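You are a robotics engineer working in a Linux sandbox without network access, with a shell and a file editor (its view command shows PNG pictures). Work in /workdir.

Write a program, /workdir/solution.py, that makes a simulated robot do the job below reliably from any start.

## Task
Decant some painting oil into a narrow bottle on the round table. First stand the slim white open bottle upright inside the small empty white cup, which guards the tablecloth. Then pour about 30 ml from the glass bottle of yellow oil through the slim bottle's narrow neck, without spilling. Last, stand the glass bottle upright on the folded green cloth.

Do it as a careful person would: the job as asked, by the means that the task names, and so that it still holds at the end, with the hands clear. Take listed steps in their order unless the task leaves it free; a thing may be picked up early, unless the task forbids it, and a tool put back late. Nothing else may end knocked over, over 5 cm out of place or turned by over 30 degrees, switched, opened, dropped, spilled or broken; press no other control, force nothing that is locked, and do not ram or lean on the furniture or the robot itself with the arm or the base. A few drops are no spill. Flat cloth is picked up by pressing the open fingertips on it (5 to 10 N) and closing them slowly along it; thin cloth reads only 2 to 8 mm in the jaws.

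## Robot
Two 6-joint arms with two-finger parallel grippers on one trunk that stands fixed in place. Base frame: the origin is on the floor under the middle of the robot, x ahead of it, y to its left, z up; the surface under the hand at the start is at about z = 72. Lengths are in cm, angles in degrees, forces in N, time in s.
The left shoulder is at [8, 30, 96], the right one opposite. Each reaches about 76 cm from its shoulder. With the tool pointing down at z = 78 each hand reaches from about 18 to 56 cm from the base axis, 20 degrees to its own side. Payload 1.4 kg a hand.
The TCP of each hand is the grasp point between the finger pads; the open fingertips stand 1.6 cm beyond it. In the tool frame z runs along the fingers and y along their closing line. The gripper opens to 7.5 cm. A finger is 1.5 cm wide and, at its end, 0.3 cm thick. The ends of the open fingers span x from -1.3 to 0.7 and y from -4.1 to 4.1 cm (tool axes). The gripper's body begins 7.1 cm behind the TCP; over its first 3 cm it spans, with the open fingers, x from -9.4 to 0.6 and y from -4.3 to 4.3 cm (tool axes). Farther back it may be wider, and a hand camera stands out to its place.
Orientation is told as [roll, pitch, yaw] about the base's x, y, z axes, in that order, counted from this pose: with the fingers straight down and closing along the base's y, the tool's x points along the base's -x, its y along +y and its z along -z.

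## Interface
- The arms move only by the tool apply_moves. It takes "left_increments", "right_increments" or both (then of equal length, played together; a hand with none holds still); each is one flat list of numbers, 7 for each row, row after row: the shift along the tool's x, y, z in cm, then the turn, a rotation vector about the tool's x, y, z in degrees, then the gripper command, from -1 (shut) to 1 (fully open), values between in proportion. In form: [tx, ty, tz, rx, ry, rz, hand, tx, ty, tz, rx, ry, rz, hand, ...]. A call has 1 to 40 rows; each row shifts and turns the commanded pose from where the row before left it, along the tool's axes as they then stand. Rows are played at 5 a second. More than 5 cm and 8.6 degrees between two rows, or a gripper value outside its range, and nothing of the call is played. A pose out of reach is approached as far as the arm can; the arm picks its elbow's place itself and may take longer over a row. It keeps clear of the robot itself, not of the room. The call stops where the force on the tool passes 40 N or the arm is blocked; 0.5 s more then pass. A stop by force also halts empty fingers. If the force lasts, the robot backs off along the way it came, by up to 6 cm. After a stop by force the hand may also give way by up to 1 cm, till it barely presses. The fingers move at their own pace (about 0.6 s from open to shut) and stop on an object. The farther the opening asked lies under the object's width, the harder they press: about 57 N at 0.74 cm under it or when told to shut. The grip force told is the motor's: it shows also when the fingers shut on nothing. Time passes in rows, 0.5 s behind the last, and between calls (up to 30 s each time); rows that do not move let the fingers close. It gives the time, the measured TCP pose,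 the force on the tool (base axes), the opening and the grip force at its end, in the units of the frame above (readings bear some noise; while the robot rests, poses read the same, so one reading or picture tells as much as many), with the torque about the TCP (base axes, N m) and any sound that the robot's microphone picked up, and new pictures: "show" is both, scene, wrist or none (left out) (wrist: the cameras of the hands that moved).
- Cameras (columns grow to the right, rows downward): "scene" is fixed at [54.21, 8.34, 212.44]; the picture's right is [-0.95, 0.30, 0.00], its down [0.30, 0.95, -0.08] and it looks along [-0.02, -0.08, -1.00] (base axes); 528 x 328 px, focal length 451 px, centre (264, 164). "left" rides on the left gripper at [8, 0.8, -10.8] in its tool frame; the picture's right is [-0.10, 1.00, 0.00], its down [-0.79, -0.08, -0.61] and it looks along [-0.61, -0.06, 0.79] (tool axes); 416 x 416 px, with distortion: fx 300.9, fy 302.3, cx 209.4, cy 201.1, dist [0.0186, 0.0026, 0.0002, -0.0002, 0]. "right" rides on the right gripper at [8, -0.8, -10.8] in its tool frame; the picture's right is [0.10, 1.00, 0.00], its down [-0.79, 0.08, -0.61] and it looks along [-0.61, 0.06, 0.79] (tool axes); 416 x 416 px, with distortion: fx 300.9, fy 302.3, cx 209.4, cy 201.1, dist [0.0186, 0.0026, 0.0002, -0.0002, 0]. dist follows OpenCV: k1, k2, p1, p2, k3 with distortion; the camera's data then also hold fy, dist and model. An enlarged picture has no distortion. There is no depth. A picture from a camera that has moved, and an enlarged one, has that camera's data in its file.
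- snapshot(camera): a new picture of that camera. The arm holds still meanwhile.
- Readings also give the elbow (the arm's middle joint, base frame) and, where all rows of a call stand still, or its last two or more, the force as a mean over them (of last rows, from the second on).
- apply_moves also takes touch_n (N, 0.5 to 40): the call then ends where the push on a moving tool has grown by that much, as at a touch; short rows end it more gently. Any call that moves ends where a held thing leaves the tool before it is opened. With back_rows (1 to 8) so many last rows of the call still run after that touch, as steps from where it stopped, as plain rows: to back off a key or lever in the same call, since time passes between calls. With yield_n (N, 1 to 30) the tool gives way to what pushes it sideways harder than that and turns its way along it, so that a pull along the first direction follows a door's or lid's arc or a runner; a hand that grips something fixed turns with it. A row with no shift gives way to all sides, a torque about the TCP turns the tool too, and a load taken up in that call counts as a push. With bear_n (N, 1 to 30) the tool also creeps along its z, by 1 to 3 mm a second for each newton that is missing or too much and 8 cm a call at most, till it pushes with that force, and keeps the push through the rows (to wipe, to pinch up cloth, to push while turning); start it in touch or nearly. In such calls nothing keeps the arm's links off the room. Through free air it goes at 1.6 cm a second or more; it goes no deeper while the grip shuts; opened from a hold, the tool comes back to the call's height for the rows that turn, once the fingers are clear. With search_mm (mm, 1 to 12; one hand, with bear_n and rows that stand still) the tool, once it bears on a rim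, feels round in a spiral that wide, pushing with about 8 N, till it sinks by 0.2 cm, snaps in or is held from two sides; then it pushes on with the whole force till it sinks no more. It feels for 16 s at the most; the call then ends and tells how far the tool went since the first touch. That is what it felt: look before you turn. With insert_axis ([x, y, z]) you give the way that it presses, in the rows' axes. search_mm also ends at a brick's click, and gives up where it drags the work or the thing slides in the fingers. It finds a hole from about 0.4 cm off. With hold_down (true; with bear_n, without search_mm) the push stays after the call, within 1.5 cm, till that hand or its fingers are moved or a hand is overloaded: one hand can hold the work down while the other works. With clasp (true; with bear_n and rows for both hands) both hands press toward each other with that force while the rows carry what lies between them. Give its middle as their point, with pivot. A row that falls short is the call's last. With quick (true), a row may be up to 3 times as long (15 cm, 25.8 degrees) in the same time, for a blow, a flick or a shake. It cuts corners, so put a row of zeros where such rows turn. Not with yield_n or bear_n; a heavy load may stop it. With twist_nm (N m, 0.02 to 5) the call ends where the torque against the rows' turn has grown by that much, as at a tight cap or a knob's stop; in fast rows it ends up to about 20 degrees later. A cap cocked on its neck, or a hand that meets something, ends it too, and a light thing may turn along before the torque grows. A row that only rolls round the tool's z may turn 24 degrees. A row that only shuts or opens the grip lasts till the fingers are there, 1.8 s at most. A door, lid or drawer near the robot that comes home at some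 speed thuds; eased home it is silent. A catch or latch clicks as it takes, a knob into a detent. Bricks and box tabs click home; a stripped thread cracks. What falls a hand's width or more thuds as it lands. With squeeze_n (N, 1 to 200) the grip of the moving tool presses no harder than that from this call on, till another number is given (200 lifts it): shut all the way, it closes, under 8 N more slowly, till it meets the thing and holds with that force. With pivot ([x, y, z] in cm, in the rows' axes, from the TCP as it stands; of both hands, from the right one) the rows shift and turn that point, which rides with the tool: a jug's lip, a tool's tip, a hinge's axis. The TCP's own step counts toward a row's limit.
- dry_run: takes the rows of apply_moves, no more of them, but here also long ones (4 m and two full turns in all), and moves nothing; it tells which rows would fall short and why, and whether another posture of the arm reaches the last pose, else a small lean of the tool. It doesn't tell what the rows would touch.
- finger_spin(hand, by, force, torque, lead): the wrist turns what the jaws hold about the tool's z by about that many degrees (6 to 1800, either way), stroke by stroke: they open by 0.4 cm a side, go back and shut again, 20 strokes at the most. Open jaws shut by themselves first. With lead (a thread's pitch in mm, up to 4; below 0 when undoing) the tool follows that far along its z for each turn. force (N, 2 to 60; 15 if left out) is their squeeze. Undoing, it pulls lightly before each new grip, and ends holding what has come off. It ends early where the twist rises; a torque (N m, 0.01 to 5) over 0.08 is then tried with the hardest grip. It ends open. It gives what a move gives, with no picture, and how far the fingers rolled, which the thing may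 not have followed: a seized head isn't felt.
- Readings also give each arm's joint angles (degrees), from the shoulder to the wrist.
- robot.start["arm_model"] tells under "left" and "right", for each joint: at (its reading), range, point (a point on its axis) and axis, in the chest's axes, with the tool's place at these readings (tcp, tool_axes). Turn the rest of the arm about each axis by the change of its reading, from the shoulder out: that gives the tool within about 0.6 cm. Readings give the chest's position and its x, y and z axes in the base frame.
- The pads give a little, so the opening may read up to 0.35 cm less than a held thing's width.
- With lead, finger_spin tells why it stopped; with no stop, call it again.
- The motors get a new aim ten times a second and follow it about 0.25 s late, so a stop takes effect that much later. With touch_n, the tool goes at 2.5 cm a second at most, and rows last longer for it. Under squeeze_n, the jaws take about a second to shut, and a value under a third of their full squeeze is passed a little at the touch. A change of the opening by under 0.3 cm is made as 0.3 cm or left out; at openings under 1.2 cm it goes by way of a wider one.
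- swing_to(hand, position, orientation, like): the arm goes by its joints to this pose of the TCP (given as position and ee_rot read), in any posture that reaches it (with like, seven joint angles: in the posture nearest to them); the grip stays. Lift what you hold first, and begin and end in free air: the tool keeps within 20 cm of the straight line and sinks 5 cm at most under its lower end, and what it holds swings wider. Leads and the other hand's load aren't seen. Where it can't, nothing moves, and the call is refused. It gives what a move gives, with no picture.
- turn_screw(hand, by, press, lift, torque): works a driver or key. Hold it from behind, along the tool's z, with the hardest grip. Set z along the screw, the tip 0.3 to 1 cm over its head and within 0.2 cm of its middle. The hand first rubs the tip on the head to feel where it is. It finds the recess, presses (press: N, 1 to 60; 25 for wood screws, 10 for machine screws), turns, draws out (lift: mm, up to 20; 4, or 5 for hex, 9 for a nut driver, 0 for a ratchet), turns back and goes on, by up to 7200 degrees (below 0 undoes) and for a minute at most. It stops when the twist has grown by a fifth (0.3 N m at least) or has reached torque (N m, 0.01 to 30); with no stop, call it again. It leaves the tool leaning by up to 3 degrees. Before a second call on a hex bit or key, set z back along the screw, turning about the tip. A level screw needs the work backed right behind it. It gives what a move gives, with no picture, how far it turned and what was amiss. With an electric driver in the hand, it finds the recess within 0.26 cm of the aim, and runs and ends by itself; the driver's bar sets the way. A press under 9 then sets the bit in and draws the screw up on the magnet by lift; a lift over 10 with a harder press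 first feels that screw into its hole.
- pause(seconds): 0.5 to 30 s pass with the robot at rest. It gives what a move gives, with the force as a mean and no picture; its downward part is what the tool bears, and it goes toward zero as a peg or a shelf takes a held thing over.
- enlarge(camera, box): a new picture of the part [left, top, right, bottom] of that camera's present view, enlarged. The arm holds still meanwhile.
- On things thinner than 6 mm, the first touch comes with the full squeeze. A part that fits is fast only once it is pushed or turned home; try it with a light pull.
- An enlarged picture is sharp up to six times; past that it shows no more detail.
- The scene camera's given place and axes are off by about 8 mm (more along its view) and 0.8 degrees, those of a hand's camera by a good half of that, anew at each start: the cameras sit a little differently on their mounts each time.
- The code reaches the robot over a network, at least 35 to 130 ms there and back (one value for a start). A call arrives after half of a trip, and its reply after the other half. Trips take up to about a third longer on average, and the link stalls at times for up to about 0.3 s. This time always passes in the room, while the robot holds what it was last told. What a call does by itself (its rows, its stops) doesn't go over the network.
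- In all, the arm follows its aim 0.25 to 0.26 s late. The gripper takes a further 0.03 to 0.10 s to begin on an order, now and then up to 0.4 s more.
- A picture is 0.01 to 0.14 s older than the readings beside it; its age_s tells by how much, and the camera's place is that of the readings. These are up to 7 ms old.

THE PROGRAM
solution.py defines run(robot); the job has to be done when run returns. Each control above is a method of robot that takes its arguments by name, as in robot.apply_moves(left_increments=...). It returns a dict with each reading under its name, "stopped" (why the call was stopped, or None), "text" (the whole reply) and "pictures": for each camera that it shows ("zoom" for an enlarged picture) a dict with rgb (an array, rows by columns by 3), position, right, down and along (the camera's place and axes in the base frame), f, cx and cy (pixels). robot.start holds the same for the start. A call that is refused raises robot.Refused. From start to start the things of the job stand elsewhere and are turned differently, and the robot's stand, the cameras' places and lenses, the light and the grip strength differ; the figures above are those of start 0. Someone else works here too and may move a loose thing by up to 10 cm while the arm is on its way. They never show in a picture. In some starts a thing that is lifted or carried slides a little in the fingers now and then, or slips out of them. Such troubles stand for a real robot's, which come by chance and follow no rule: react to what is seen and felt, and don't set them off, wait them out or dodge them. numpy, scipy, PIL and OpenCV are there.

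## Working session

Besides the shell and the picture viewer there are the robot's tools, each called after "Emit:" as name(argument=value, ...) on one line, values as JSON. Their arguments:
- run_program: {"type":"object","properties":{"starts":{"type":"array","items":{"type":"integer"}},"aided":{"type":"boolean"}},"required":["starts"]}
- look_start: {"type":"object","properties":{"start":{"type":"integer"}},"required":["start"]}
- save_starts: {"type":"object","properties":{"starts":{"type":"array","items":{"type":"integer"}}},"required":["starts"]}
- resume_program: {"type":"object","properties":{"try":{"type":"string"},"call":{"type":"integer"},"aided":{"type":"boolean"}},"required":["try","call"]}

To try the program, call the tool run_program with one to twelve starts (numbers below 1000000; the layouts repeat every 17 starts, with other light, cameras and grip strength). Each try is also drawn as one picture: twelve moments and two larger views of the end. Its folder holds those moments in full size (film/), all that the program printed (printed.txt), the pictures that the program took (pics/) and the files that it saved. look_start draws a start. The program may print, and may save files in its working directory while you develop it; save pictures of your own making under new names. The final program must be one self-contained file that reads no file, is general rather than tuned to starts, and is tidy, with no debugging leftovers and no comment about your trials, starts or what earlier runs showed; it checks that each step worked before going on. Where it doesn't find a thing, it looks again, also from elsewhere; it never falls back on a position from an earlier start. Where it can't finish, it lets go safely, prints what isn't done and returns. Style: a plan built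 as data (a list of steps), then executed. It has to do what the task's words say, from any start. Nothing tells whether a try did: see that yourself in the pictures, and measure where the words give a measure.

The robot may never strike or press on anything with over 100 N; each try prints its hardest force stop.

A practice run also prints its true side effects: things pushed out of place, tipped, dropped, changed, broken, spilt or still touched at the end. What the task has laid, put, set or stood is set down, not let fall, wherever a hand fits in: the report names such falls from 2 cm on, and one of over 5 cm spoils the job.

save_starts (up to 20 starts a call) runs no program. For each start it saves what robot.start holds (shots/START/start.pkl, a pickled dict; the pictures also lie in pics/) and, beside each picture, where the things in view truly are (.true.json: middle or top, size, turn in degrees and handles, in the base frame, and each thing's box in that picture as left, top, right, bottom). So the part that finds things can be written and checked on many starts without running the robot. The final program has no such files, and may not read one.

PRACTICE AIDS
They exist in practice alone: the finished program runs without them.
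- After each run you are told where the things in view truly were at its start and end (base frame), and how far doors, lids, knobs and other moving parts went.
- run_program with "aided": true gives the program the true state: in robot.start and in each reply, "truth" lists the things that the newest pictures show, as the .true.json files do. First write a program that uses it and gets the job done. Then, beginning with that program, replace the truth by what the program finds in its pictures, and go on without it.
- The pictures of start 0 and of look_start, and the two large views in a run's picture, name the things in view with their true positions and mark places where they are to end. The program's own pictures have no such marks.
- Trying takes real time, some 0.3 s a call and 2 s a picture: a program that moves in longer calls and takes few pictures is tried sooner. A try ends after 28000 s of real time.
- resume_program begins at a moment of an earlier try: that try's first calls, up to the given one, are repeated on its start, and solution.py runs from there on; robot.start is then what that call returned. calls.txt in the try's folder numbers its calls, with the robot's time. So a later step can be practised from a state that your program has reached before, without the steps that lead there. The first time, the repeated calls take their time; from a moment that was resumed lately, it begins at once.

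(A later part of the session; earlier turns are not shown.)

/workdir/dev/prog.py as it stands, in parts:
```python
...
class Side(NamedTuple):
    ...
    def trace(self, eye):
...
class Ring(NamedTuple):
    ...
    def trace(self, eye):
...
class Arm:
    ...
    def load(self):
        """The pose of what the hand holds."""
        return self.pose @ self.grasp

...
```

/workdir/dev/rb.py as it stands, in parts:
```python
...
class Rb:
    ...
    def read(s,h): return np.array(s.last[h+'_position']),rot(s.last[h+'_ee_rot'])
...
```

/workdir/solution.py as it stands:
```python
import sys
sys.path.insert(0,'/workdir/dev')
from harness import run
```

Emit:
run_program(starts=[205,120,103,145,163], aided=true)

```text
start 205: the program ran to its end; ended at 243 s after 149 calls; force stops 0; side effects: none; picture: runs/047_start205/film.png
truly, at the start (base frame, cm): empty varnish bottle middle [61.9, 24.3, 79.5], turned 75.0 degrees; mixing cup top [56.1, 16.1, 72.4], turned 48.0 degrees; linseed oil bottle middle [40.6, -0.8, 79.1], turned -131.0 degrees; folded cleaning cloth middle [53.7, -14.2, 73.0], turned -89.0 degrees; water tub middle [50.3, -41.3, 78.2], turned -153.0 degrees; mixing cup middle [56.1, 16.1, 75.5], turned 48.0 degrees; paint tube middle [65.2, -30.9, 72.7], turned 130.0 degrees; paint tube middle [66.8, -32.6, 72.7], turned 130.0 degrees; tube cap middle [68.8, -27.8, 73.1], turned 130.0 degrees; paint tube middle [68.4, -34.3, 72.7], turned 130.0 degrees; white bottle cap middle [33.9, 1.4, 73.1], turned -135.0 degrees; narrow white paintbrush middle [72.8, 28.8, 79.2], turned -157.0 degrees; tube cap middle [70.4, -29.6, 73.1], turned 130.0 degrees; paint tube middle [69.7, -36.3, 72.7], turned 130.0 degrees;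 tube cap middle [72.0, -31.3, 73.1], turned 130.0 degrees; red brush pot middle [73.8, 30.3, 77.0], turned -135.0 degrees
truly, at the end (base frame, cm): empty varnish bottle middle [56.6, 16.0, 79.9], turned 63.0 degrees; mixing cup top [56.2, 16.1, 72.4], turned 48.0 degrees; linseed oil bottle middle [54.2, -13.9, 81.2], turned -148.0 degrees; folded cleaning cloth middle [53.7, -14.2, 73.0], turned -89.0 degrees; water tub middle [50.3, -41.3, 78.2], turned -153.0 degrees; mixing cup middle [56.2, 16.1, 75.5], turned 48.0 degrees; white bottle cap middle [33.9, 1.4, 73.1], turned -135.0 degrees; paint tube middle [65.2, -30.9, 72.7], turned 130.0 degrees; paint tube middle [66.8, -32.6, 72.7], turned 130.0 degrees
done, with about 28 ml poured

start 120: the program ran to its end; ended at 225 s after 140 calls; force stops 0; side effects: none; picture: runs/047_start120/film.png
truly, at the start (base frame, cm): empty varnish bottle middle [61.9, 24.3, 79.5], turned 75.0 degrees; mixing cup top [56.1, 16.1, 72.4], turned 48.0 degrees; linseed oil bottle middle [40.6, -0.8, 79.1], turned -131.0 degrees; folded cleaning cloth middle [53.7, -14.2, 73.0], turned -89.0 degrees; water tub middle [50.3, -41.3, 78.2], turned -153.0 degrees; mixing cup middle [56.1, 16.1, 75.5], turned 48.0 degrees; paint tube middle [65.2, -30.9, 72.7], turned 130.0 degrees; paint tube middle [66.8, -32.6, 72.7], turned 130.0 degrees; white bottle cap middle [33.9, 1.4, 73.1], turned -135.0 degrees; tube cap middle [68.8, -27.8, 73.1], turned 130.0 degrees; paint tube middle [68.4, -34.3, 72.7], turned 130.0 degrees; narrow white paintbrush middle [72.8, 28.8, 79.2], turned -157.0 degrees; tube cap middle [70.4, -29.6, 73.1], turned 130.0 degrees; paint tube middle [69.7, -36.3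, 72.7], turned 130.0 degrees; red brush pot middle [73.8, 30.3, 77.0], turned -135.0 degrees; paint tube middle [71.5, -37.9, 72.7], turned 130.0 degrees
truly, at the end (base frame, cm): empty varnish bottle middle [56.4, 15.9, 79.9], turned 55.0 degrees; mixing cup top [56.2, 16.1, 72.4], turned 48.0 degrees; linseed oil bottle middle [55.8, -14.2, 81.2], turned -149.0 degrees; folded cleaning cloth middle [53.7, -14.2, 73.0], turned -89.0 degrees; water tub middle [50.3, -41.3, 78.2], turned -153.0 degrees; mixing cup middle [56.2, 16.1, 75.5], turned 48.0 degrees; white bottle cap middle [33.9, 1.4, 73.1], turned -135.0 degrees; paint tube middle [65.2, -30.9, 72.7], turned 130.0 degrees; paint tube middle [66.8, -32.6, 72.7], turned 130.0 degrees
done, with about 30 ml poured

start 103: the program ran to its end; ended at 226 s after 144 calls; force stops 0; side effects: none; picture: runs/047_start103/film.png
truly, at the start (base frame, cm): empty varnish bottle middle [61.9, 24.3, 79.5], turned 75.0 degrees; mixing cup top [56.1, 16.1, 72.4], turned 48.0 degrees; linseed oil bottle middle [40.6, -0.8, 79.1], turned -131.0 degrees; folded cleaning cloth middle [53.7, -14.2, 73.0], turned -89.0 degrees; water tub middle [50.3, -41.3, 78.2], turned -153.0 degrees; mixing cup middle [56.1, 16.1, 75.5], turned 48.0 degrees; paint tube middle [65.2, -30.9, 72.7], turned 130.0 degrees; paint tube middle [66.8, -32.6, 72.7], turned 130.0 degrees; tube cap middle [68.8, -27.8, 73.1], turned 130.0 degrees; paint tube middle [68.4, -34.3, 72.7], turned 130.0 degrees; white bottle cap middle [33.9, 1.4, 73.1], turned -135.0 degrees; narrow white paintbrush middle [72.8, 28.8, 79.2], turned -157.0 degrees; tube cap middle [70.4, -29.6, 73.1], turned 130.0 degrees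; paint tube middle [69.7, -36.3, 72.7], turned 130.0 degrees; tube cap middle [72.0, -31.3, 73.1], turned 130.0 degrees; red brush pot middle [73.8, 30.3, 77.0], turned -135.0 degrees
truly, at the end (base frame, cm): empty varnish bottle middle [56.5, 16.2, 79.9], turned 64.0 degrees; mixing cup top [56.2, 16.1, 72.4], turned 48.0 degrees; linseed oil bottle middle [55.9, -14.0, 81.2], turned -149.0 degrees; folded cleaning cloth middle [53.7, -14.2, 73.0], turned -89.0 degrees; water tub middle [50.3, -41.3, 78.2], turned -153.0 degrees; mixing cup middle [56.2, 16.1, 75.5], turned 48.0 degrees; white bottle cap middle [33.9, 1.4, 73.1], turned -135.0 degrees; paint tube middle [65.2, -30.9, 72.7], turned 130.0 degrees; paint tube middle [66.8, -32.6, 72.7], turned 130.0 degrees
truly, parts that move: charcoal box tray slides from 0 (shut) to 82 (open) mm: 0 at the start, 0 to 0 on the way, 0 at the end
done, with about 31 ml poured

start 145: the program ran to its end; ended at 220 s after 138 calls; force stops 0; side effects: none; picture: runs/047_start145/film.png
truly, at the start (base frame, cm): empty varnish bottle middle [56.9, 4.6, 79.5], turned -118.0 degrees; mixing cup top [66.8, 6.7, 72.4], turned -153.0 degrees; linseed oil bottle middle [58.5, -5.9, 79.1], turned -107.0 degrees; folded cleaning cloth middle [62.6, -26.0, 73.0], turned 180.0 degrees; white bottle cap middle [37.5, -9.2, 73.1], turned -135.0 degrees; water tub middle [53.9, -51.9, 78.2], turned -153.0 degrees; paint tube middle [68.8, -41.5, 72.7], turned 130.0 degrees; tube cap middle [72.4, -38.4, 73.1], turned 130.0 degrees; paint tube middle [70.3, -43.2, 72.7], turned 130.0 degrees; mixing cup middle [66.8, 6.7, 75.5], turned -153.0 degrees; tube cap middle [73.9, -40.2,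 73.1], turned 130.0 degrees; paint tube middle [71.9, -45.0, 72.7], turned 130.0 degrees; narrow white paintbrush middle [76.3, 18.2, 79.2], turned -157.0 degrees; tube cap middle [75.5, -41.9, 73.1], turned 130.0 degrees; paint tube middle [73.2, -46.9, 72.7], turned 130.0 degrees; red brush pot middle [77.3, 19.7, 77.0], turned -135.0 degrees
truly, at the end (base frame, cm): empty varnish bottle middle [66.9, 6.8, 79.9], turned -111.0 degrees; mixing cup top [66.8, 6.7, 72.4], turned -153.0 degrees; linseed oil bottle middle [63.1, -24.6, 81.2], turned -122.0 degrees; folded cleaning cloth middle [62.6, -26.0, 73.0], turned 180.0 degrees; white bottle cap middle [37.5, -9.2, 73.1], turned -135.0 degrees; water tub middle [53.9, -51.9, 78.2], turned -153.0 degrees
truly, parts that move: charcoal box tray slides from 0 (shut) to 82 (open) mm: 0 at the start, 0 to 0 on the way, 0 at the end; white box lid turns from 0 (shut) to 170 (open) degrees: -0 at the start, -0 to -0 on the way, -0 at the end
done, with about 29 ml poured

start 163: the program ran to its end; ended at 262 s after 176 calls; force stops 0; side effects: none; picture: runs/047_start163/film.png
truly, at the start (base frame, cm): empty varnish bottle middle [64.2, 6.5, 79.5], turned -136.0 degrees; mixing cup top [61.1, 17.5, 72.4], turned 125.0 degrees; linseed oil bottle middle [45.4, 2.7, 79.1], turned -47.0 degrees; folded cleaning cloth middle [62.2, -19.8, 73.0], turned 130.0 degrees; water tub middle [53.9, -44.8, 78.2], turned -153.0 degrees; mixing cup middle [61.1, 17.5, 75.5], turned 125.0 degrees; white bottle cap middle [37.5, -2.1, 73.1], turned -135.0 degrees; paint tube middle [68.8, -34.4, 72.7], turned 130.0 degrees; paint tube middle [70.3, -36.1, 72.7], turned 130.0 degrees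; tube cap middle [72.4, -31.4, 73.1], turned 130.0 degrees; paint tube middle [71.9, -37.9, 72.7], turned 130.0 degrees; narrow white paintbrush middle [76.3, 25.2, 79.2], turned -157.0 degrees; tube cap middle [73.9, -33.1, 73.1], turned 130.0 degrees; paint tube middle [73.2, -39.8, 72.7], turned 130.0 degrees; tube cap middle [75.5, -34.9, 73.1], turned 130.0 degrees; red brush pot middle [77.3, 26.7, 77.0], turned -135.0 degrees
truly, at the end (base frame, cm): empty varnish bottle middle [59.7, 16.0, 79.9], turned -126.0 degrees; mixing cup top [59.5, 16.3, 72.4], turned 124.0 degrees; linseed oil bottle middle [59.9, -19.6, 81.2], turned -74.0 degrees; folded cleaning cloth middle [62.2, -19.8, 73.0], turned 130.0 degrees; water tub middle [53.9, -44.8, 78.2], turned -153.0 degrees; mixing cup middle [59.5, 16.3, 75.5], turned 124.0 degrees; white bottle cap middle [37.5, -2.1, 73.1], turned -135.0 degrees
done, with about 29 ml poured
```

```bash
cd /workdir/dev; cat > t_gap4.py <<'EOF'
import glob,re,sys,numpy as np
np.set_printoptions(suppress=True,precision=2,linewidth=200)
def nums(s): return [float(x) for x in re.findall(r'-?\d+\.?\d*',s)]
for run in sys.argv[1:]:
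    L=open('/workdir/runs/%s/trace.txt'%run).read().split('\n');st=None;g=[];a=[];V=[]
    for i,l in enumerate(L):
        if 'STANCE' in l: st=1
        if 'stand the oil' in l: break
        if 'GAUGE' in l: V.append(nums(l.split(' V ')[1])[0])
        if 'AIM' in l and 'true' in l and V: a.append(nums(l.split('true')[1])[:3]+[len(V)])
        if ' GAP ' in l and st and ' T [' in L[i+1] and nums(L[i+1].split(' T [')[1])[3]>45 and 'blocked' not in L[i-1]: g.append(nums(l.split('GAP')[1])[:2]+nums(l.split(' q [')[1])[1:4])
    g=np.array(g);a=np.array(a);b=a[4:] if len(a)>5 else a
    print(run,'V %.0f'%V[0],'rot max %.1f mean %.1f pos max %.1f mean %.1f'%(g[:,0].max(),g[:,0].mean(),g[:,1].max(),g[:,1].mean()),'q',-g[:,2:].mean(0),'| lip mean',b[:,:3].mean(0),'sd',b[:,:3].std(0),'lowest %.2f'%a[:,2].min(),'n',len(g))
EOF
python t_gap4.py 046_start205 047_start205 034_start120 047_start120 032_start103 047_start103 038_start145 047_start145 039_start163 047_start163
```

```text
046_start205 V 207 rot max 7.0 mean 6.3 pos max 4.5 mean 4.2 q [1.28 1.27 3.75] | lip mean [-0.18  0.07  1.96] sd [0.21 0.1  0.33] lowest 1.62 n 4
047_start205 V 209 rot max 6.3 mean 5.5 pos max 3.7 mean 3.3 q [0.81 0.78 3.85] | lip mean [-0.06 -0.04  1.26] sd [0.09 0.11 0.22] lowest 0.94 n 25
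034_start120 V 214 rot max 6.8 mean 5.8 pos max 4.8 mean 3.6 q [1.18 0.5  4.12] | lip mean [-0.37 -0.14  1.33] sd [0.13 0.12 0.42] lowest 0.74 n 22
047_start120 V 213 rot max 6.6 mean 5.7 pos max 4.4 mean 3.4 q [0.87 0.63 4.15] | lip mean [-0.03 -0.15  1.42] sd [0.16 0.1  0.28] lowest 0.43 n 22
032_start103 V 194 rot max 6.9 mean 6.0 pos max 5.0 mean 3.9 q [1.23 0.85 3.94] | lip mean [-0.43 -0.26  1.35] sd [0.13 0.07 0.38] lowest 0.32 n 22
047_start103 V 196 rot max 6.1 mean 5.2 pos max 4.2 mean 3.3 q [0.8  0.99 3.37] | lip mean [-0.05 -0.1   1.15] sd [0.13 0.1  0.38] lowest 0.57 n 23
038_start145 V 209 rot max 7.4 mean 6.8 pos max 5.0 mean 4.4 q [0.99 1.63 4.13] | lip mean [-0.34  0.05  1.5 ] sd [0.08 0.1  0.22] lowest 0.67 n 23
047_start145 V 209 rot max 6.7 mean 5.8 pos max 4.3 mean 3.5 q [0.86 0.62 4.23] | lip mean [-0.11  0.06  1.4 ] sd [0.1  0.11 0.32] lowest 0.52 n 22
039_start163 V 207 rot max 7.2 mean 6.6 pos max 4.5 mean 4.1 q [1.2  0.72 4.55] | lip mean [-0.39  0.16  1.55] sd [0.14 0.09 0.18] lowest 1.22 n 26
047_start163 V 207 rot max 6.5 mean 5.8 pos max 4.1 mean 3.5 q [0.79 0.84 4.01] | lip mean [0.06 0.3  1.26] sd [0.11 0.12 0.23] lowest 0.89 n 33
```

```bash
cd /workdir/dev; cp -r parts /tmp/parts_047; cp prog.py ../solution.py; python -c "import ast;ast.parse(open('../solution.py').read())"; grep -c "" ../solution.py
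```

```text
1525
```

Emit:
run_program(starts=[216,217,218,219,220,221,222,224,226,230,231,239])

```text
start 216: the program ran to its end; ended at 221 s after 141 calls; force stops 0; side effects: none; picture: runs/048_start216/film.png
truly, at the start (base frame, cm): empty varnish bottle middle [51.2, 6.1, 79.5], turned -133.0 degrees; mixing cup top [55.3, 13.2, 72.4], turned 107.0 degrees; linseed oil bottle middle [41.9, 1.3, 79.1], turned -84.0 degrees; folded cleaning cloth middle [48.6, -15.7, 73.0], turned 100.0 degrees; water tub middle [46.8, -44.8, 78.2], turned -153.0 degrees; mixing cup middle [55.3, 13.2, 75.5], turned 107.0 degrees; paint tube middle [61.7, -34.4, 72.7], turned 130.0 degrees; paint tube middle [63.3, -36.1, 72.7], turned 130.0 degrees; tube cap middle [65.3, -31.4, 73.1], turned 130.0 degrees; paint tube middle [64.8, -37.9, 72.7], turned 130.0 degrees; narrow white paintbrush middle [69.2, 25.2, 79.2], turned -157.0 degrees; tube cap middle [66.9, -33.1, 73.1], turned 130.0 degrees; paint tube middle [66.2, -39.8, 72.7], turned 130.0 degrees; tube cap middle [68.4, -34.9, 73.1], turned 130.0 degrees; red brush pot middle [70.3, 26.7, 77.0], turned -135.0 degrees; white bottle cap middle [30.4, -2.1, 73.1], turned -135.0 degrees
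truly, at the end (base frame, cm): empty varnish bottle middle [55.5, 13.4, 79.9], turned -96.0 degrees; mixing cup top [55.3, 13.2, 72.4], turned 107.0 degrees; linseed oil bottle middle [49.7, -15.8, 81.2], turned -106.0 degrees; folded cleaning cloth middle [48.6, -15.7, 73.0], turned 100.0 degrees; water tub middle [46.8, -44.8, 78.2], turned -153.0 degrees; mixing cup middle [55.3, 13.2, 75.5], turned 107.0 degrees; white bottle cap middle [30.4, -2.1, 73.1], turned -135.0 degrees; paint tube middle [61.7, -34.4, 72.7], turned 130.0 degrees; paint tube middle [63.3, -36.1, 72.7], turned 130.0 degrees; tube cap middle [65.3, -31.4, 73.1], turned 130.0 degrees; paint tube middle [64.8, -37.9, 72.7], turned 130.0 degrees; narrow white paintbrush middle [69.2, 25.2, 79.2], turned -157.0 degrees; tube cap middle [66.9, -33.1, 73.1], turned 130.0 degrees; wide orange flat paintbrush middle [72.5, 32.3, 83.9], turned -107.0 degrees; paint tube middle [66.2, -39.8, 72.7], turned 130.0 degrees
truly, parts that move: charcoal box tray slides from 0 (shut) to 82 (open) mm: 0 at the start, 0 to 0 on the way, 0 at the end
find the things
pick up the slim bottle
stand the slim bottle in the cup
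see that it stands upright
pick up the oil bottle
pour 30 ml into the slim bottle
stand the oil bottle on the cloth
take the hands clear
done, with about 28 ml poured

start 217: the program ran to its end; ended at 222 s after 144 calls; force stops 0; side effects: none; picture: runs/048_start217/film.png
truly, at the start (base frame, cm): empty varnish bottle middle [65.4, 3.7, 79.5], turned -28.0 degrees; mixing cup top [52.2, 2.7, 72.4], turned 118.0 degrees; linseed oil bottle middle [60.2, -3.8, 79.1], turned -122.0 degrees; folded cleaning cloth middle [47.4, -21.5, 73.0], turned 27.0 degrees; water tub middle [57.4, -48.4, 78.2], turned -153.0 degrees; white bottle cap middle [41.0, -5.7, 73.1], turned -135.0 degrees; mixing cup middle [52.2, 2.7, 75.5], turned 118.0 degrees; paint tube middle [72.3, -37.9, 72.7], turned 130.0 degrees; paint tube middle [73.9, -39.7, 72.7], turned 130.0 degrees; paint tube middle [75.4, -41.4, 72.7], turned 130.0 degrees; narrow white paintbrush middle [79.8, 21.7, 79.2], turned -157.0 degrees; paint tube middle [76.8, -43.4, 72.7], turned 130.0 degrees; red brush pot middle [80.9, 23.2, 77.0], turned -135.0 degrees; paint tube middle [78.5, -45.0, 72.7], turned 130.0 degrees; wide white paintbrush middle [82.8, 21.8, 79.3], turned -138.0 degrees
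truly, at the end (base frame, cm): empty varnish bottle middle [52.6, 2.8, 79.9], turned 2.0 degrees; mixing cup top [52.2, 2.7, 72.4], turned 118.0 degrees; linseed oil bottle middle [48.2, -20.5, 81.2], turned -137.0 degrees; folded cleaning cloth middle [47.4, -21.5, 73.0], turned 27.0 degrees; water tub middle [57.4, -48.4, 78.2], turned -153.0 degrees; white bottle cap middle [41.0, -5.7, 73.1], turned -135.0 degrees; mixing cup middle [52.2, 2.7, 75.5], turned 118.0 degrees
truly, parts that move: charcoal box tray slides from 0 (shut) to 82 (open) mm: 0 at the start, 0 to 0 on the way, 0 at the end
find the things
pick up the slim bottle
stand the slim bottle in the cup
see that it stands upright
pick up the oil bottle
pour 30 ml into the slim bottle
stand the oil bottle on the cloth
take the hands clear
done, with about 28 ml poured

start 218: the program ran to its end; ended at 232 s after 149 calls; force stops 0; side effects: none; picture: runs/048_start218/film.png
truly, at the start (base frame, cm): empty varnish bottle middle [68.5, 8.4, 79.5], turned -133.0 degrees; mixing cup top [58.1, 8.1, 72.4], turned 110.0 degrees; linseed oil bottle middle [51.1, -1.1, 79.1], turned 55.0 degrees; folded cleaning cloth middle [60.5, -15.1, 73.0], turned 147.0 degrees; water tub middle [57.4, -48.4, 78.2], turned -153.0 degrees; white bottle cap middle [41.0, -5.7, 73.1], turned -135.0 degrees; mixing cup middle [58.1, 8.1, 75.5], turned 110.0 degrees; paint tube middle [72.3, -37.9, 72.7], turned 130.0 degrees; paint tube middle [73.9, -39.7, 72.7], turned 130.0 degrees; tube cap middle [75.9, -34.9, 73.1], turned 130.0 degrees; paint tube middle [75.4, -41.4, 72.7], turned 130.0 degrees; tube cap middle [77.5, -36.7, 73.1], turned 130.0 degrees; paint tube middle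 [76.8, -43.4, 72.7], turned 130.0 degrees; tube cap middle [79.0, -38.4, 73.1], turned 130.0 degrees; red brush pot middle [80.9, 23.2, 77.0], turned -135.0 degrees; tube cap middle [80.4, -40.4, 73.1], turned 130.0 degrees
truly, at the end (base frame, cm): empty varnish bottle middle [58.5, 8.0, 79.9], turned -137.0 degrees; mixing cup top [58.1, 8.1, 72.4], turned 110.0 degrees; linseed oil bottle middle [61.0, -14.8, 81.2], turned 39.0 degrees; folded cleaning cloth middle [60.5, -15.1, 73.0], turned 147.0 degrees; water tub middle [57.4, -48.4, 78.2], turned -153.0 degrees; white bottle cap middle [41.0, -5.7, 73.1], turned -135.0 degrees; mixing cup middle [58.1, 8.1, 75.5], turned 110.0 degrees
truly, parts that move: charcoal box tray slides from 0 (shut) to 82 (open) mm: 0 at the start, 0 to 0 on the way, 0 at the end
find the things
pick up the slim bottle
stand the slim bottle in the cup
see that it stands upright
pick up the oil bottle
pour 30 ml into the slim bottle
stand the oil bottle on the cloth
take the hands clear
done, with about 31 ml poured

start 219: the program ran to its end; ended at 223 s after 149 calls; force stops 0; side effects: none; picture: runs/048_start219/film.png
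truly, at the start (base frame, cm): empty varnish bottle middle [65.5, 15.2, 79.5], turned -127.0 degrees; mixing cup top [61.4, 6.1, 72.4], turned 122.0 degrees; linseed oil bottle middle [49.5, 0.4, 79.1], turned 160.0 degrees; folded cleaning cloth middle [58.4, -16.3, 73.0], turned 169.0 degrees; water tub middle [53.9, -44.8, 78.2], turned -153.0 degrees; white bottle cap middle [37.5, -2.1, 73.1], turned -135.0 degrees; paint tube middle [68.8, -34.4, 72.7], turned 130.0 degrees; paint tube middle [70.3, -36.1, 72.7], turned 130.0 degrees; mixing cup middle [61.4, 6.1, 75.5], turned 122.0 degrees; tube cap middle [72.4, -31.4, 73.1], turned 130.0 degrees; paint tube middle [71.9, -37.9, 72.7], turned 130.0 degrees; tube cap middle [73.9, -33.1, 73.1], turned 130.0 degrees; narrow white paintbrush middle [76.3, 25.2, 79.2], turned -157.0 degrees; paint tube middle [73.2, -39.8, 72.7], turned 130.0 degrees; red brush pot middle [77.3, 26.7, 77.0], turned -135.0 degrees; wide orange flat paintbrush middle [79.6, 32.3, 83.9], turned -107.0 degrees
truly, at the end (base frame, cm): empty varnish bottle middle [61.8, 5.9, 79.9], turned -137.0 degrees; mixing cup top [61.4, 6.1, 72.4], turned 122.0 degrees; linseed oil bottle middle [59.2, -15.2, 81.2], turned 139.0 degrees; folded cleaning cloth middle [58.4, -16.3, 73.0], turned 169.0 degrees; water tub middle [53.9, -44.8, 78.2], turned -153.0 degrees; white bottle cap middle [37.5, -2.1, 73.1], turned -135.0 degrees
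find the things
pick up the slim bottle
stand the slim bottle in the cup
see that it stands upright
pick up the oil bottle
pour 30 ml into the slim bottle
stand the oil bottle on the cloth
take the hands clear
done, with about 29 ml poured

start 220: the program ran to its end; ended at 233 s after 139 calls; force stops 0; side effects: none; picture: runs/048_start220/film.png
truly, at the start (base frame, cm): empty varnish bottle middle [60.2, 6.1, 79.5], turned 34.0 degrees; mixing cup top [64.5, 14.3, 72.4], turned 139.0 degrees; linseed oil bottle middle [49.0, 3.5, 79.1], turned -112.0 degrees; folded cleaning cloth middle [54.6, -16.7, 73.0], turned -169.0 degrees; water tub middle [53.9, -44.8, 78.2], turned -153.0 degrees; white bottle cap middle [37.5, -2.1, 73.1], turned -135.0 degrees; mixing cup middle [64.5, 14.3, 75.5], turned 139.0 degrees; paint tube middle [68.8, -34.4, 72.7], turned 130.0 degrees; paint tube middle [70.3, -36.1, 72.7], turned 130.0 degrees; tube cap middle [72.4, -31.4, 73.1], turned 130.0 degrees; paint tube middle [71.9, -37.9, 72.7], turned 130.0 degrees; tube cap middle [73.9, -33.1, 73.1], turned 130.0 degrees; narrow white paintbrush middle [76.3, 25.2, 79.2], turned -157.0 degrees; paint tube middle [73.2, -39.8, 72.7], turned 130.0 degrees; tube cap middle [75.5, -34.9, 73.1], turned 130.0 degrees; red brush pot middle [77.3, 26.7, 77.0], turned -135.0 degrees
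truly, at the end (base frame, cm): empty varnish bottle middle [63.2, 12.4, 79.9], turned 37.0 degrees; mixing cup top [62.4, 12.6, 72.4], turned 138.0 degrees; linseed oil bottle middle [54.6, -15.9, 81.2], turned -129.0 degrees; folded cleaning cloth middle [54.6, -16.7, 73.0], turned -169.0 degrees; water tub middle [53.9, -44.8, 78.2], turned -153.0 degrees; white bottle cap middle [37.5, -2.1, 73.1], turned -135.0 degrees; mixing cup middle [62.4, 12.6, 75.5], turned 138.0 degrees
find the things
pick up the slim bottle
stand the slim bottle in the cup
see that it stands upright
pick up the oil bottle
pour 30 ml into the slim bottle
stand the oil bottle on the cloth
take the hands clear
done, with about 29 ml poured

start 221: the program ran to its end; ended at 222 s after 146 calls; force stops 0; side effects: none; picture: runs/048_start221/film.png
truly, at the start (base frame, cm): empty varnish bottle middle [68.7, 18.0, 79.5], turned -38.0 degrees; mixing cup top [59.4, 11.3, 72.4], turned -166.0 degrees; linseed oil bottle middle [46.6, 9.3, 79.1], turned 124.0 degrees; folded cleaning cloth middle [54.2, -10.3, 73.0], turned -43.0 degrees; water tub middle [50.3, -41.3, 78.2], turned -153.0 degrees; mixing cup middle [59.4, 11.3, 75.5], turned -166.0 degrees; paint tube middle [65.2, -30.9, 72.7], turned 130.0 degrees; paint tube middle [66.8, -32.6, 72.7], turned 130.0 degrees; white bottle cap middle [33.9, 1.4, 73.1], turned -135.0 degrees; tube cap middle [68.8, -27.8, 73.1], turned 130.0 degrees; paint tube middle [68.4, -34.3, 72.7], turned 130.0 degrees; narrow white paintbrush middle [72.8, 28.8, 79.2], turned -157.0 degrees; tube cap middle [70.4, -29.6, 73.1], turned 130.0 degrees; paint tube middle [69.7, -36.3, 72.7], turned 130.0 degrees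; tube cap middle [72.0, -31.3, 73.1], turned 130.0 degrees; red brush pot middle [73.8, 30.3, 77.0], turned -135.0 degrees
truly, at the end (base frame, cm): empty varnish bottle middle [59.6, 11.1, 79.9], turned -48.0 degrees; mixing cup top [59.4, 11.3, 72.4], turned -166.0 degrees; linseed oil bottle middle [54.7, -9.1, 81.2], turned 104.0 degrees; folded cleaning cloth middle [54.2, -10.3, 73.0], turned -43.0 degrees; water tub middle [50.3, -41.3, 78.2], turned -153.0 degrees; white bottle cap middle [33.9, 1.4, 73.1], turned -135.0 degrees; mixing cup middle [59.4, 11.3, 75.5], turned -166.0 degrees; paint tube middle [65.2, -30.9, 72.7], turned 130.0 degrees; paint tube middle [66.8, -32.6, 72.7], turned 130.0 degrees
find the things
pick up the slim bottle
stand the slim bottle in the cup
see that it stands upright
pick up the oil bottle
pour 30 ml into the slim bottle
stand the oil bottle on the cloth
take the hands clear
done, with about 28 ml poured

start 222: the program ran to its end; ended at 298 s after 172 calls; force stops 0; side effects: none; picture: runs/048_start222/film.png
truly, at the start (base frame, cm): empty varnish bottle middle [61.9, 24.3, 79.5], turned 75.0 degrees; mixing cup top [56.1, 16.1, 72.4], turned 48.0 degrees; linseed oil bottle middle [40.6, -0.8, 79.1], turned -131.0 degrees; folded cleaning cloth middle [53.7, -14.2, 73.0], turned -89.0 degrees; water tub middle [50.3, -41.3, 78.2], turned -153.0 degrees; mixing cup middle [56.1, 16.1, 75.5], turned 48.0 degrees; paint tube middle [65.2, -30.9, 72.7], turned 130.0 degrees; paint tube middle [66.8, -32.6, 72.7], turned 130.0 degrees; tube cap middle [68.8, -27.8, 73.1], turned 130.0 degrees; white bottle cap middle [33.9, 1.4, 73.1], turned -135.0 degrees; paint tube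 middle [68.4, -34.3, 72.7], turned 130.0 degrees; narrow white paintbrush middle [72.8, 28.8, 79.2], turned -157.0 degrees; tube cap middle [70.4, -29.6, 73.1], turned 130.0 degrees; paint tube middle [69.7, -36.3, 72.7], turned 130.0 degrees; red brush pot middle [73.8, 30.3, 77.0], turned -135.0 degrees; paint tube middle [71.5, -37.9, 72.7], turned 130.0 degrees
truly, at the end (base frame, cm): empty varnish bottle middle [56.4, 15.9, 79.9], turned 61.0 degrees; mixing cup top [56.1, 16.1, 72.4], turned 48.0 degrees; linseed oil bottle middle [55.3, -13.3, 81.2], turned -150.0 degrees; folded cleaning cloth middle [53.7, -14.2, 73.0], turned -89.0 degrees; water tub middle [50.3, -41.3, 78.2], turned -153.0 degrees; mixing cup middle [56.2, 16.1, 75.5], turned 48.0 degrees; white bottle cap middle [33.9, 1.4, 73.1], turned -135.0 degrees; paint tube middle [65.2, -30.9, 72.7], turned 130.0 degrees; paint tube middle [66.8, -32.6, 72.7], turned 130.0 degrees
find the things
pick up the slim bottle
set a bottle down to take it anew
pick up the slim bottle
stand the slim bottle in the cup
see that it stands upright
pick up the oil bottle
pour 30 ml into the slim bottle
stand the oil bottle on the cloth
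take the hands clear
done, with about 32 ml poured

start 224: the program ran to its end; ended at 354 s after 206 calls; force stops 0; side effects: none; picture: runs/048_start224/film.png
truly, at the start (base frame, cm): empty varnish bottle middle [70.9, 10.9, 79.5], turned -58.0 degrees; mixing cup top [58.3, 5.4, 72.4], turned -126.0 degrees; linseed oil bottle middle [63.1, -6.2, 79.1], turned -171.0 degrees; folded cleaning cloth middle [50.9, -23.2, 73.0], turned -27.0 degrees; water tub middle [57.4, -48.4, 78.2], turned -153.0 degrees; white bottle cap middle [41.0, -5.7, 73.1], turned -135.0 degrees; mixing cup middle [58.3, 5.4, 75.5], turned -126.0 degrees; paint tube middle [72.3, -37.9, 72.7], turned 130.0 degrees; paint tube middle [73.9, -39.7, 72.7], turned 130.0 degrees; tube cap middle [75.9, -34.9, 73.1], turned 130.0 degrees; paint tube middle [75.4, -41.4, 72.7], turned 130.0 degrees; tube cap middle [77.5, -36.7, 73.1], turned 130.0 degrees; paint tube middle [76.8, -43.4, 72.7], turned 130.0 degrees; tube cap middle [79.0, -38.4, 73.1], turned 130.0 degrees; red brush pot middle [80.9, 23.2, 77.0], turned -135.0 degrees; tube cap middle [80.4, -40.4, 73.1], turned 130.0 degrees
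truly, at the end (base frame, cm): empty varnish bottle middle [58.4, 5.6, 79.9], turned -66.0 degrees; mixing cup top [58.3, 5.4, 72.4], turned -126.0 degrees; linseed oil bottle middle [52.1, -22.1, 81.2], turned 177.0 degrees; folded cleaning cloth middle [50.9, -23.2, 73.0], turned -27.0 degrees; water tub middle [57.4, -48.4, 78.2], turned -153.0 degrees; white bottle cap middle [41.0, -5.7, 73.1], turned -135.0 degrees
truly, parts that move: charcoal box tray slides from 0 (shut) to 82 (open) mm: 0 at the start, 0 to 0 on the way, 0 at the end
find the things
pick up the slim bottle
stand the slim bottle in the cup
see that it stands upright
pick up the oil bottle
set a bottle down to take it anew
pick up the oil bottle
setback: the oil bottle slipped out
free the hands after a setback
find the things
see that it stands upright
pick up the oil bottle
pour 30 ml into the slim bottle
stand the oil bottle on the cloth
take the hands clear
done, with about 29 ml poured

start 226: the program ran to its end; ended at 210 s after 131 calls; force stops 0; side effects: none; picture: runs/048_start226/film.png
truly, at the start (base frame, cm): empty varnish bottle middle [68.7, 16.2, 79.5], turned 4.0 degrees; mixing cup top [62.7, 7.6, 72.4], turned 86.0 degrees; linseed oil bottle middle [61.2, -7.3, 79.1], turned -4.0 degrees; folded cleaning cloth middle [47.7, -21.3, 73.0], turned 141.0 degrees; water tub middle [57.4, -48.4, 78.2], turned -153.0 degrees; white bottle cap middle [41.0, -5.7, 73.1], turned -135.0 degrees; mixing cup middle [62.7, 7.6, 75.5], turned 86.0 degrees; paint tube middle [72.3, -37.9, 72.7], turned 130.0 degrees; paint tube middle [73.9, -39.7, 72.7], turned 130.0 degrees; tube cap middle [75.9, -34.9, 73.1], turned 130.0 degrees; paint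 tube middle [75.4, -41.4, 72.7], turned 130.0 degrees; tube cap middle [77.5, -36.7, 73.1], turned 130.0 degrees; narrow white paintbrush middle [79.8, 21.7, 79.2], turned -157.0 degrees; paint tube middle [76.8, -43.4, 72.7], turned 130.0 degrees; tube cap middle [79.0, -38.4, 73.1], turned 130.0 degrees; red brush pot middle [80.9, 23.2, 77.0], turned -135.0 degrees
truly, at the end (base frame, cm): empty varnish bottle middle [62.7, 7.3, 79.9], turned -2.0 degrees; mixing cup top [62.7, 7.6, 72.4], turned 85.0 degrees; linseed oil bottle middle [48.3, -20.4, 81.2], turned -7.0 degrees; folded cleaning cloth middle [47.7, -21.3, 73.0], turned 141.0 degrees; water tub middle [57.4, -48.4, 78.2], turned -153.0 degrees; white bottle cap middle [41.0, -5.7, 73.1], turned -135.0 degrees
find the things
pick up the slim bottle
stand the slim bottle in the cup
see that it stands upright
pick up the oil bottle
pour 30 ml into the slim bottle
stand the oil bottle on the cloth
take the hands clear
done, with about 29 ml poured

start 230: the program ran to its end; ended at 225 s after 141 calls; force stops 0; side effects: none; picture: runs/048_start230/film.png
truly, at the start (base frame, cm): empty varnish bottle middle [56.9, 4.6, 79.5], turned -118.0 degrees; mixing cup top [66.8, 6.7, 72.4], turned -153.0 degrees; linseed oil bottle middle [58.5, -5.9, 79.1], turned -107.0 degrees; folded cleaning cloth middle [62.6, -26.0, 73.0], turned 180.0 degrees; white bottle cap middle [37.5, -9.2, 73.1], turned -135.0 degrees; water tub middle [53.9, -51.9, 78.2], turned -153.0 degrees; paint tube middle [68.8, -41.5, 72.7], turned 130.0 degrees; tube cap middle [72.4, -38.4, 73.1], turned 130.0 degrees; paint tube middle [70.3, -43.2, 72.7], turned 130.0 degrees; mixing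 cup middle [66.8, 6.7, 75.5], turned -153.0 degrees; tube cap middle [73.9, -40.2, 73.1], turned 130.0 degrees; paint tube middle [71.9, -45.0, 72.7], turned 130.0 degrees; narrow white paintbrush middle [76.3, 18.2, 79.2], turned -157.0 degrees; wide orange flat paintbrush middle [79.6, 25.2, 83.9], turned -107.0 degrees; red brush pot middle [77.3, 19.7, 77.0], turned -135.0 degrees; paint tube middle [73.2, -46.9, 72.7], turned 130.0 degrees
truly, at the end (base frame, cm): empty varnish bottle middle [67.2, 6.3, 79.9], turned -111.0 degrees; mixing cup top [66.8, 6.7, 72.4], turned -153.0 degrees; linseed oil bottle middle [62.8, -25.6, 81.2], turned -138.0 degrees; folded cleaning cloth middle [62.6, -26.0, 73.0], turned 180.0 degrees; water tub middle [53.9, -51.9, 78.2], turned -153.0 degrees; white bottle cap middle [37.5, -9.2, 73.1], turned -135.0 degrees
truly, parts that move: charcoal box tray slides from 0 (shut) to 82 (open) mm: 0 at the start, 0 to 0 on the way, 0 at the end
find the things
pick up the slim bottle
stand the slim bottle in the cup
see that it stands upright
pick up the oil bottle
pour 30 ml into the slim bottle
stand the oil bottle on the cloth
take the hands clear
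done, with about 27 ml poured

start 231: the program ran to its end; ended at 224 s after 136 calls; force stops 0; side effects: none; picture: runs/048_start231/film.png
truly, at the start (base frame, cm): empty varnish bottle middle [64.2, 6.5, 79.5], turned -136.0 degrees; mixing cup top [61.1, 17.5, 72.4], turned 125.0 degrees; linseed oil bottle middle [45.4, 2.7, 79.1], turned -47.0 degrees; folded cleaning cloth middle [62.2, -19.8, 73.0], turned 130.0 degrees; water tub middle [53.9, -44.8, 78.2], turned -153.0 degrees; mixing cup middle [61.1, 17.5, 75.5], turned 125.0 degrees; white bottle cap middle [37.5, -2.1, 73.1], turned -135.0 degrees; paint tube middle [68.8, -34.4, 72.7], turned 130.0 degrees; paint tube middle [70.3, -36.1, 72.7], turned 130.0 degrees; tube cap middle [72.4, -31.4, 73.1], turned 130.0 degrees; paint tube middle [71.9, -37.9, 72.7], turned 130.0 degrees; narrow white paintbrush middle [76.3, 25.2, 79.2], turned -157.0 degrees; tube cap middle [73.9, -33.1, 73.1], turned 130.0 degrees; paint tube middle [73.2, -39.8, 72.7], turned 130.0 degrees; tube cap middle [75.5, -34.9, 73.1], turned 130.0 degrees; red brush pot middle [77.3, 26.7, 77.0], turned -135.0 degrees
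truly, at the end (base frame, cm): empty varnish bottle middle [59.2, 15.9, 79.9], turned -121.0 degrees; mixing cup top [59.2, 16.1, 72.4], turned 126.0 degrees; linseed oil bottle middle [61.4, -19.8, 81.2], turned -79.0 degrees; folded cleaning cloth middle [62.2, -19.8, 73.0], turned 130.0 degrees; water tub middle [53.9, -44.8, 78.2], turned -153.0 degrees; mixing cup middle [59.2, 16.1, 75.5], turned 126.0 degrees; white bottle cap middle [37.5, -2.1, 73.1], turned -135.0 degrees
find the things
pick up the slim bottle
stand the slim bottle in the cup
see that it stands upright
pick up the oil bottle
pour 30 ml into the slim bottle
stand the oil bottle on the cloth
take the hands clear
done, with about 28 ml poured

start 239: the program ran to its end; ended at 222 s after 107 calls; force stops 0; side effects: none; picture: runs/048_start239/film.png
truly, at the start (base frame, cm): empty varnish bottle middle [61.9, 24.3, 79.5], turned 75.0 degrees; mixing cup top [56.1, 16.1, 72.4], turned 48.0 degrees; linseed oil bottle middle [40.6, -0.8, 79.1], turned -131.0 degrees; folded cleaning cloth middle [53.7, -14.2, 73.0], turned -89.0 degrees; water tub middle [50.3, -41.3, 78.2], turned -153.0 degrees; mixing cup middle [56.1, 16.1, 75.5], turned 48.0 degrees; paint tube middle [65.2, -30.9, 72.7], turned 130.0 degrees; paint tube middle [66.8, -32.6, 72.7], turned 130.0 degrees; tube cap middle [68.8, -27.8, 73.1], turned 130.0 degrees; paint tube middle [68.4, -34.3, 72.7], turned 130.0 degrees; white bottle cap middle [33.9, 1.4, 73.1], turned -135.0 degrees; narrow white paintbrush middle [72.8, 28.8, 79.2], turned -157.0 degrees; tube cap middle [70.4, -29.6, 73.1], turned 130.0 degrees; paint tube middle [69.7, -36.3, 72.7], turned 130.0 degrees;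 red brush pot middle [73.8, 30.3, 77.0], turned -135.0 degrees; paint tube middle [71.5, -37.9, 72.7], turned 130.0 degrees
truly, at the end (base frame, cm): empty varnish bottle middle [52.7, 17.1, 79.6], turned 60.0 degrees; mixing cup top [54.5, 16.3, 72.4], turned 43.0 degrees; linseed oil bottle middle [39.6, 0.2, 79.1], turned -128.0 degrees; folded cleaning cloth middle [53.7, -14.2, 73.0], turned -89.0 degrees; water tub middle [50.3, -41.3, 78.2], turned -153.0 degrees; mixing cup middle [54.5, 16.3, 75.5], turned 43.0 degrees; white bottle cap middle [33.9, 1.4, 73.1], turned -135.0 degrees; paint tube middle [65.2, -30.9, 72.7], turned 130.0 degrees
find the things
pick up the slim bottle
stand the slim bottle in the cup
see that it stands upright
pick up the oil bottle
pour 30 ml into the slim bottle
pouring is broken off: stopped in row 6 (right hand): the arm was blocked; the commanded pose is now the measured one
setback: the slim bottle's mouth is not where it was expected
free the hands after a setback
setback: the right hand's way is out of reach
free the hands after a setback
setback: the right hand's way is out of reach
free the hands after a setback
setback: the right hand's way is out of reach
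free the hands after a setback
setback: the right hand's way is out of reach
free the hands after a setback
setback: the right hand's way is out of reach
not done: free the hands after a setback; see that it stands upright; pour 30 ml into the slim bottle; stand the oil bottle on the cloth; take the hands clear
```

```bash
cd /workdir/dev; sed -n '52,110p' ../runs/048_start239/calls.txt | tr '\n' ';'; echo; ls ../runs/048_start239/pics | grep png | tail -32 | tr '\n' ' '; python - <<'EOF'
import glob,json,numpy as np
np.set_printoptions(suppress=True,precision=2)
for f in sorted(glob.glob('/workdir/runs/048_start239/pics/*_right.json'))[5:]:
    j=json.load(open(f));print(f[-14:-11],j['position'],j['along'],j['down'])
EOF
python - <<'EOF'
import glob,cv2,numpy as np
d='/workdir/runs/048_start239/pics/'
fs=sorted(glob.glob(d+'*_zoom.png')+glob.glob(d+'*_right.png'))[-18:]
ims=[]
for f in fs:
    im=cv2.resize(cv2.imread(f),(260,260),interpolation=cv2.INTER_AREA)[::-1,::-1].copy();cv2.putText(im,f.split('/')[-1][:-4],(3,16),0,0.55,(0,255,255),1);ims.append(im)
cv2.imwrite('/workdir/dev/m.png',np.vstack([np.hstack(ims[i:i+6]) for i in range(0,18,6)]))
EOF
```

```text
52 108.5 s apply_moves;53 108.6 s snapshot;54 113.1 s apply_moves;55 113.1 s snapshot;56 113.7 s snapshot;57 121.2 s apply_moves;58 127.8 s apply_moves;59 134.5 s apply_moves;60 134.5 s snapshot;61 135.9 s enlarge;62 138.4 s apply_moves;63 138.4 s snapshot;64 139.3 s enlarge;65 141.9 s apply_moves;66 142.0 s snapshot;67 142.5 s enlarge;68 144.4 s apply_moves;69 144.5 s snapshot;70 145.9 s enlarge;71 147.6 s apply_moves;72 147.7 s snapshot;73 149.4 s enlarge;74 151.4 s apply_moves;75 151.5 s snapshot;76 152.1 s enlarge;77 152.4 s snapshot;78 154.5 s apply_moves;79 154.6 s snapshot;80 156.6 s apply_moves;81 156.6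 s snapshot;82 157.2 s enlarge;83 159.6 s apply_moves;84 161.5 s apply_moves;85 163.6 s pause;86 163.7 s enlarge;87 169.7 s apply_moves;88 169.7 s snapshot;89 173.4 s apply_moves;90 176.2 s apply_moves;91 180.6 s apply_moves;92 188.1 s apply_moves;93 194.8 s apply_moves;94 194.8 s snapshot;95 197.2 s apply_moves;96 198.8 s apply_moves;97 200.2 s apply_moves;98 201.7 s apply_moves;99 203.3 s apply_moves;100 204.9 s apply_moves;101 206.4 s apply_moves;102 207.8 s apply_moves;103 209.4 s apply_moves;104 210.9 s apply_moves;105 212.9 s apply_moves;106 215.7 s apply_moves;107 221.7 s apply_moves;
027_left.png 030_left.png 045_left.png 050_scene.png 051_right.png 054_right.png 056_right.png 058_right.png 063_right.png 064_scene.png 066_left.png 069_left.png 070_left.png 076_right.png 077_zoom.png 080_right.png 081_zoom.png 083_right.png 084_zoom.png 087_right.png 088_zoom.png 090_right.png 091_zoom.png 093_right.png 094_zoom.png 096_right.png 098_right.png 100_right.png 101_zoom.png 106_zoom.png 108_right.png 116_right.png 063 [38.0, -2.91, 99.22] [0.1125, 0.2063, -0.972] [0.2967, -0.9406, -0.1653]
076 [51.42, 14.56, 94.83] [0.8486, -0.0373, -0.5277] [0.038, -0.9906, 0.131]
080 [49.12, 18.1, 95.14] [0.8807, -0.1984, -0.4301] [-0.0992, -0.9652, 0.242]
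083 [49.16, 18.16, 94.41] [0.9159, -0.2105, -0.3416] [-0.1277, -0.9599, 0.2493]
087 [48.81, 18.25, 93.24] [0.9375, -0.214, -0.2745] [-0.1392, -0.9533, 0.2678]
090 [48.6, 18.37, 92.64] [0.9468, -0.2167, -0.2377] [-0.152, -0.9528, 0.2629]
093 [48.54, 18.24, 92.66] [0.9562, -0.2108, -0.203] [-0.1546, -0.9527, 0.2617]
096 [48.54, 18.24, 92.66] [0.9561, -0.2111, -0.2031] [-0.1548, -0.9526, 0.2619]
098 [48.65, 18.24, 92.88] [0.9542, -0.215, -0.2079] [-0.1561, -0.9509, 0.2672]
100 [48.62, 18.33, 92.63] [0.9616, -0.221, -0.1628] [-0.1744, -0.9499, 0.2596]
108 [50.66, 17.85, 94.07] [0.6367, -0.1568, -0.755] [0.0012, -0.9788, 0.2045]
116 [37.8, -0.05, 98.78] [0.1161, -0.0409, -0.9923] [0.3424, -0.9362, 0.0786]
```

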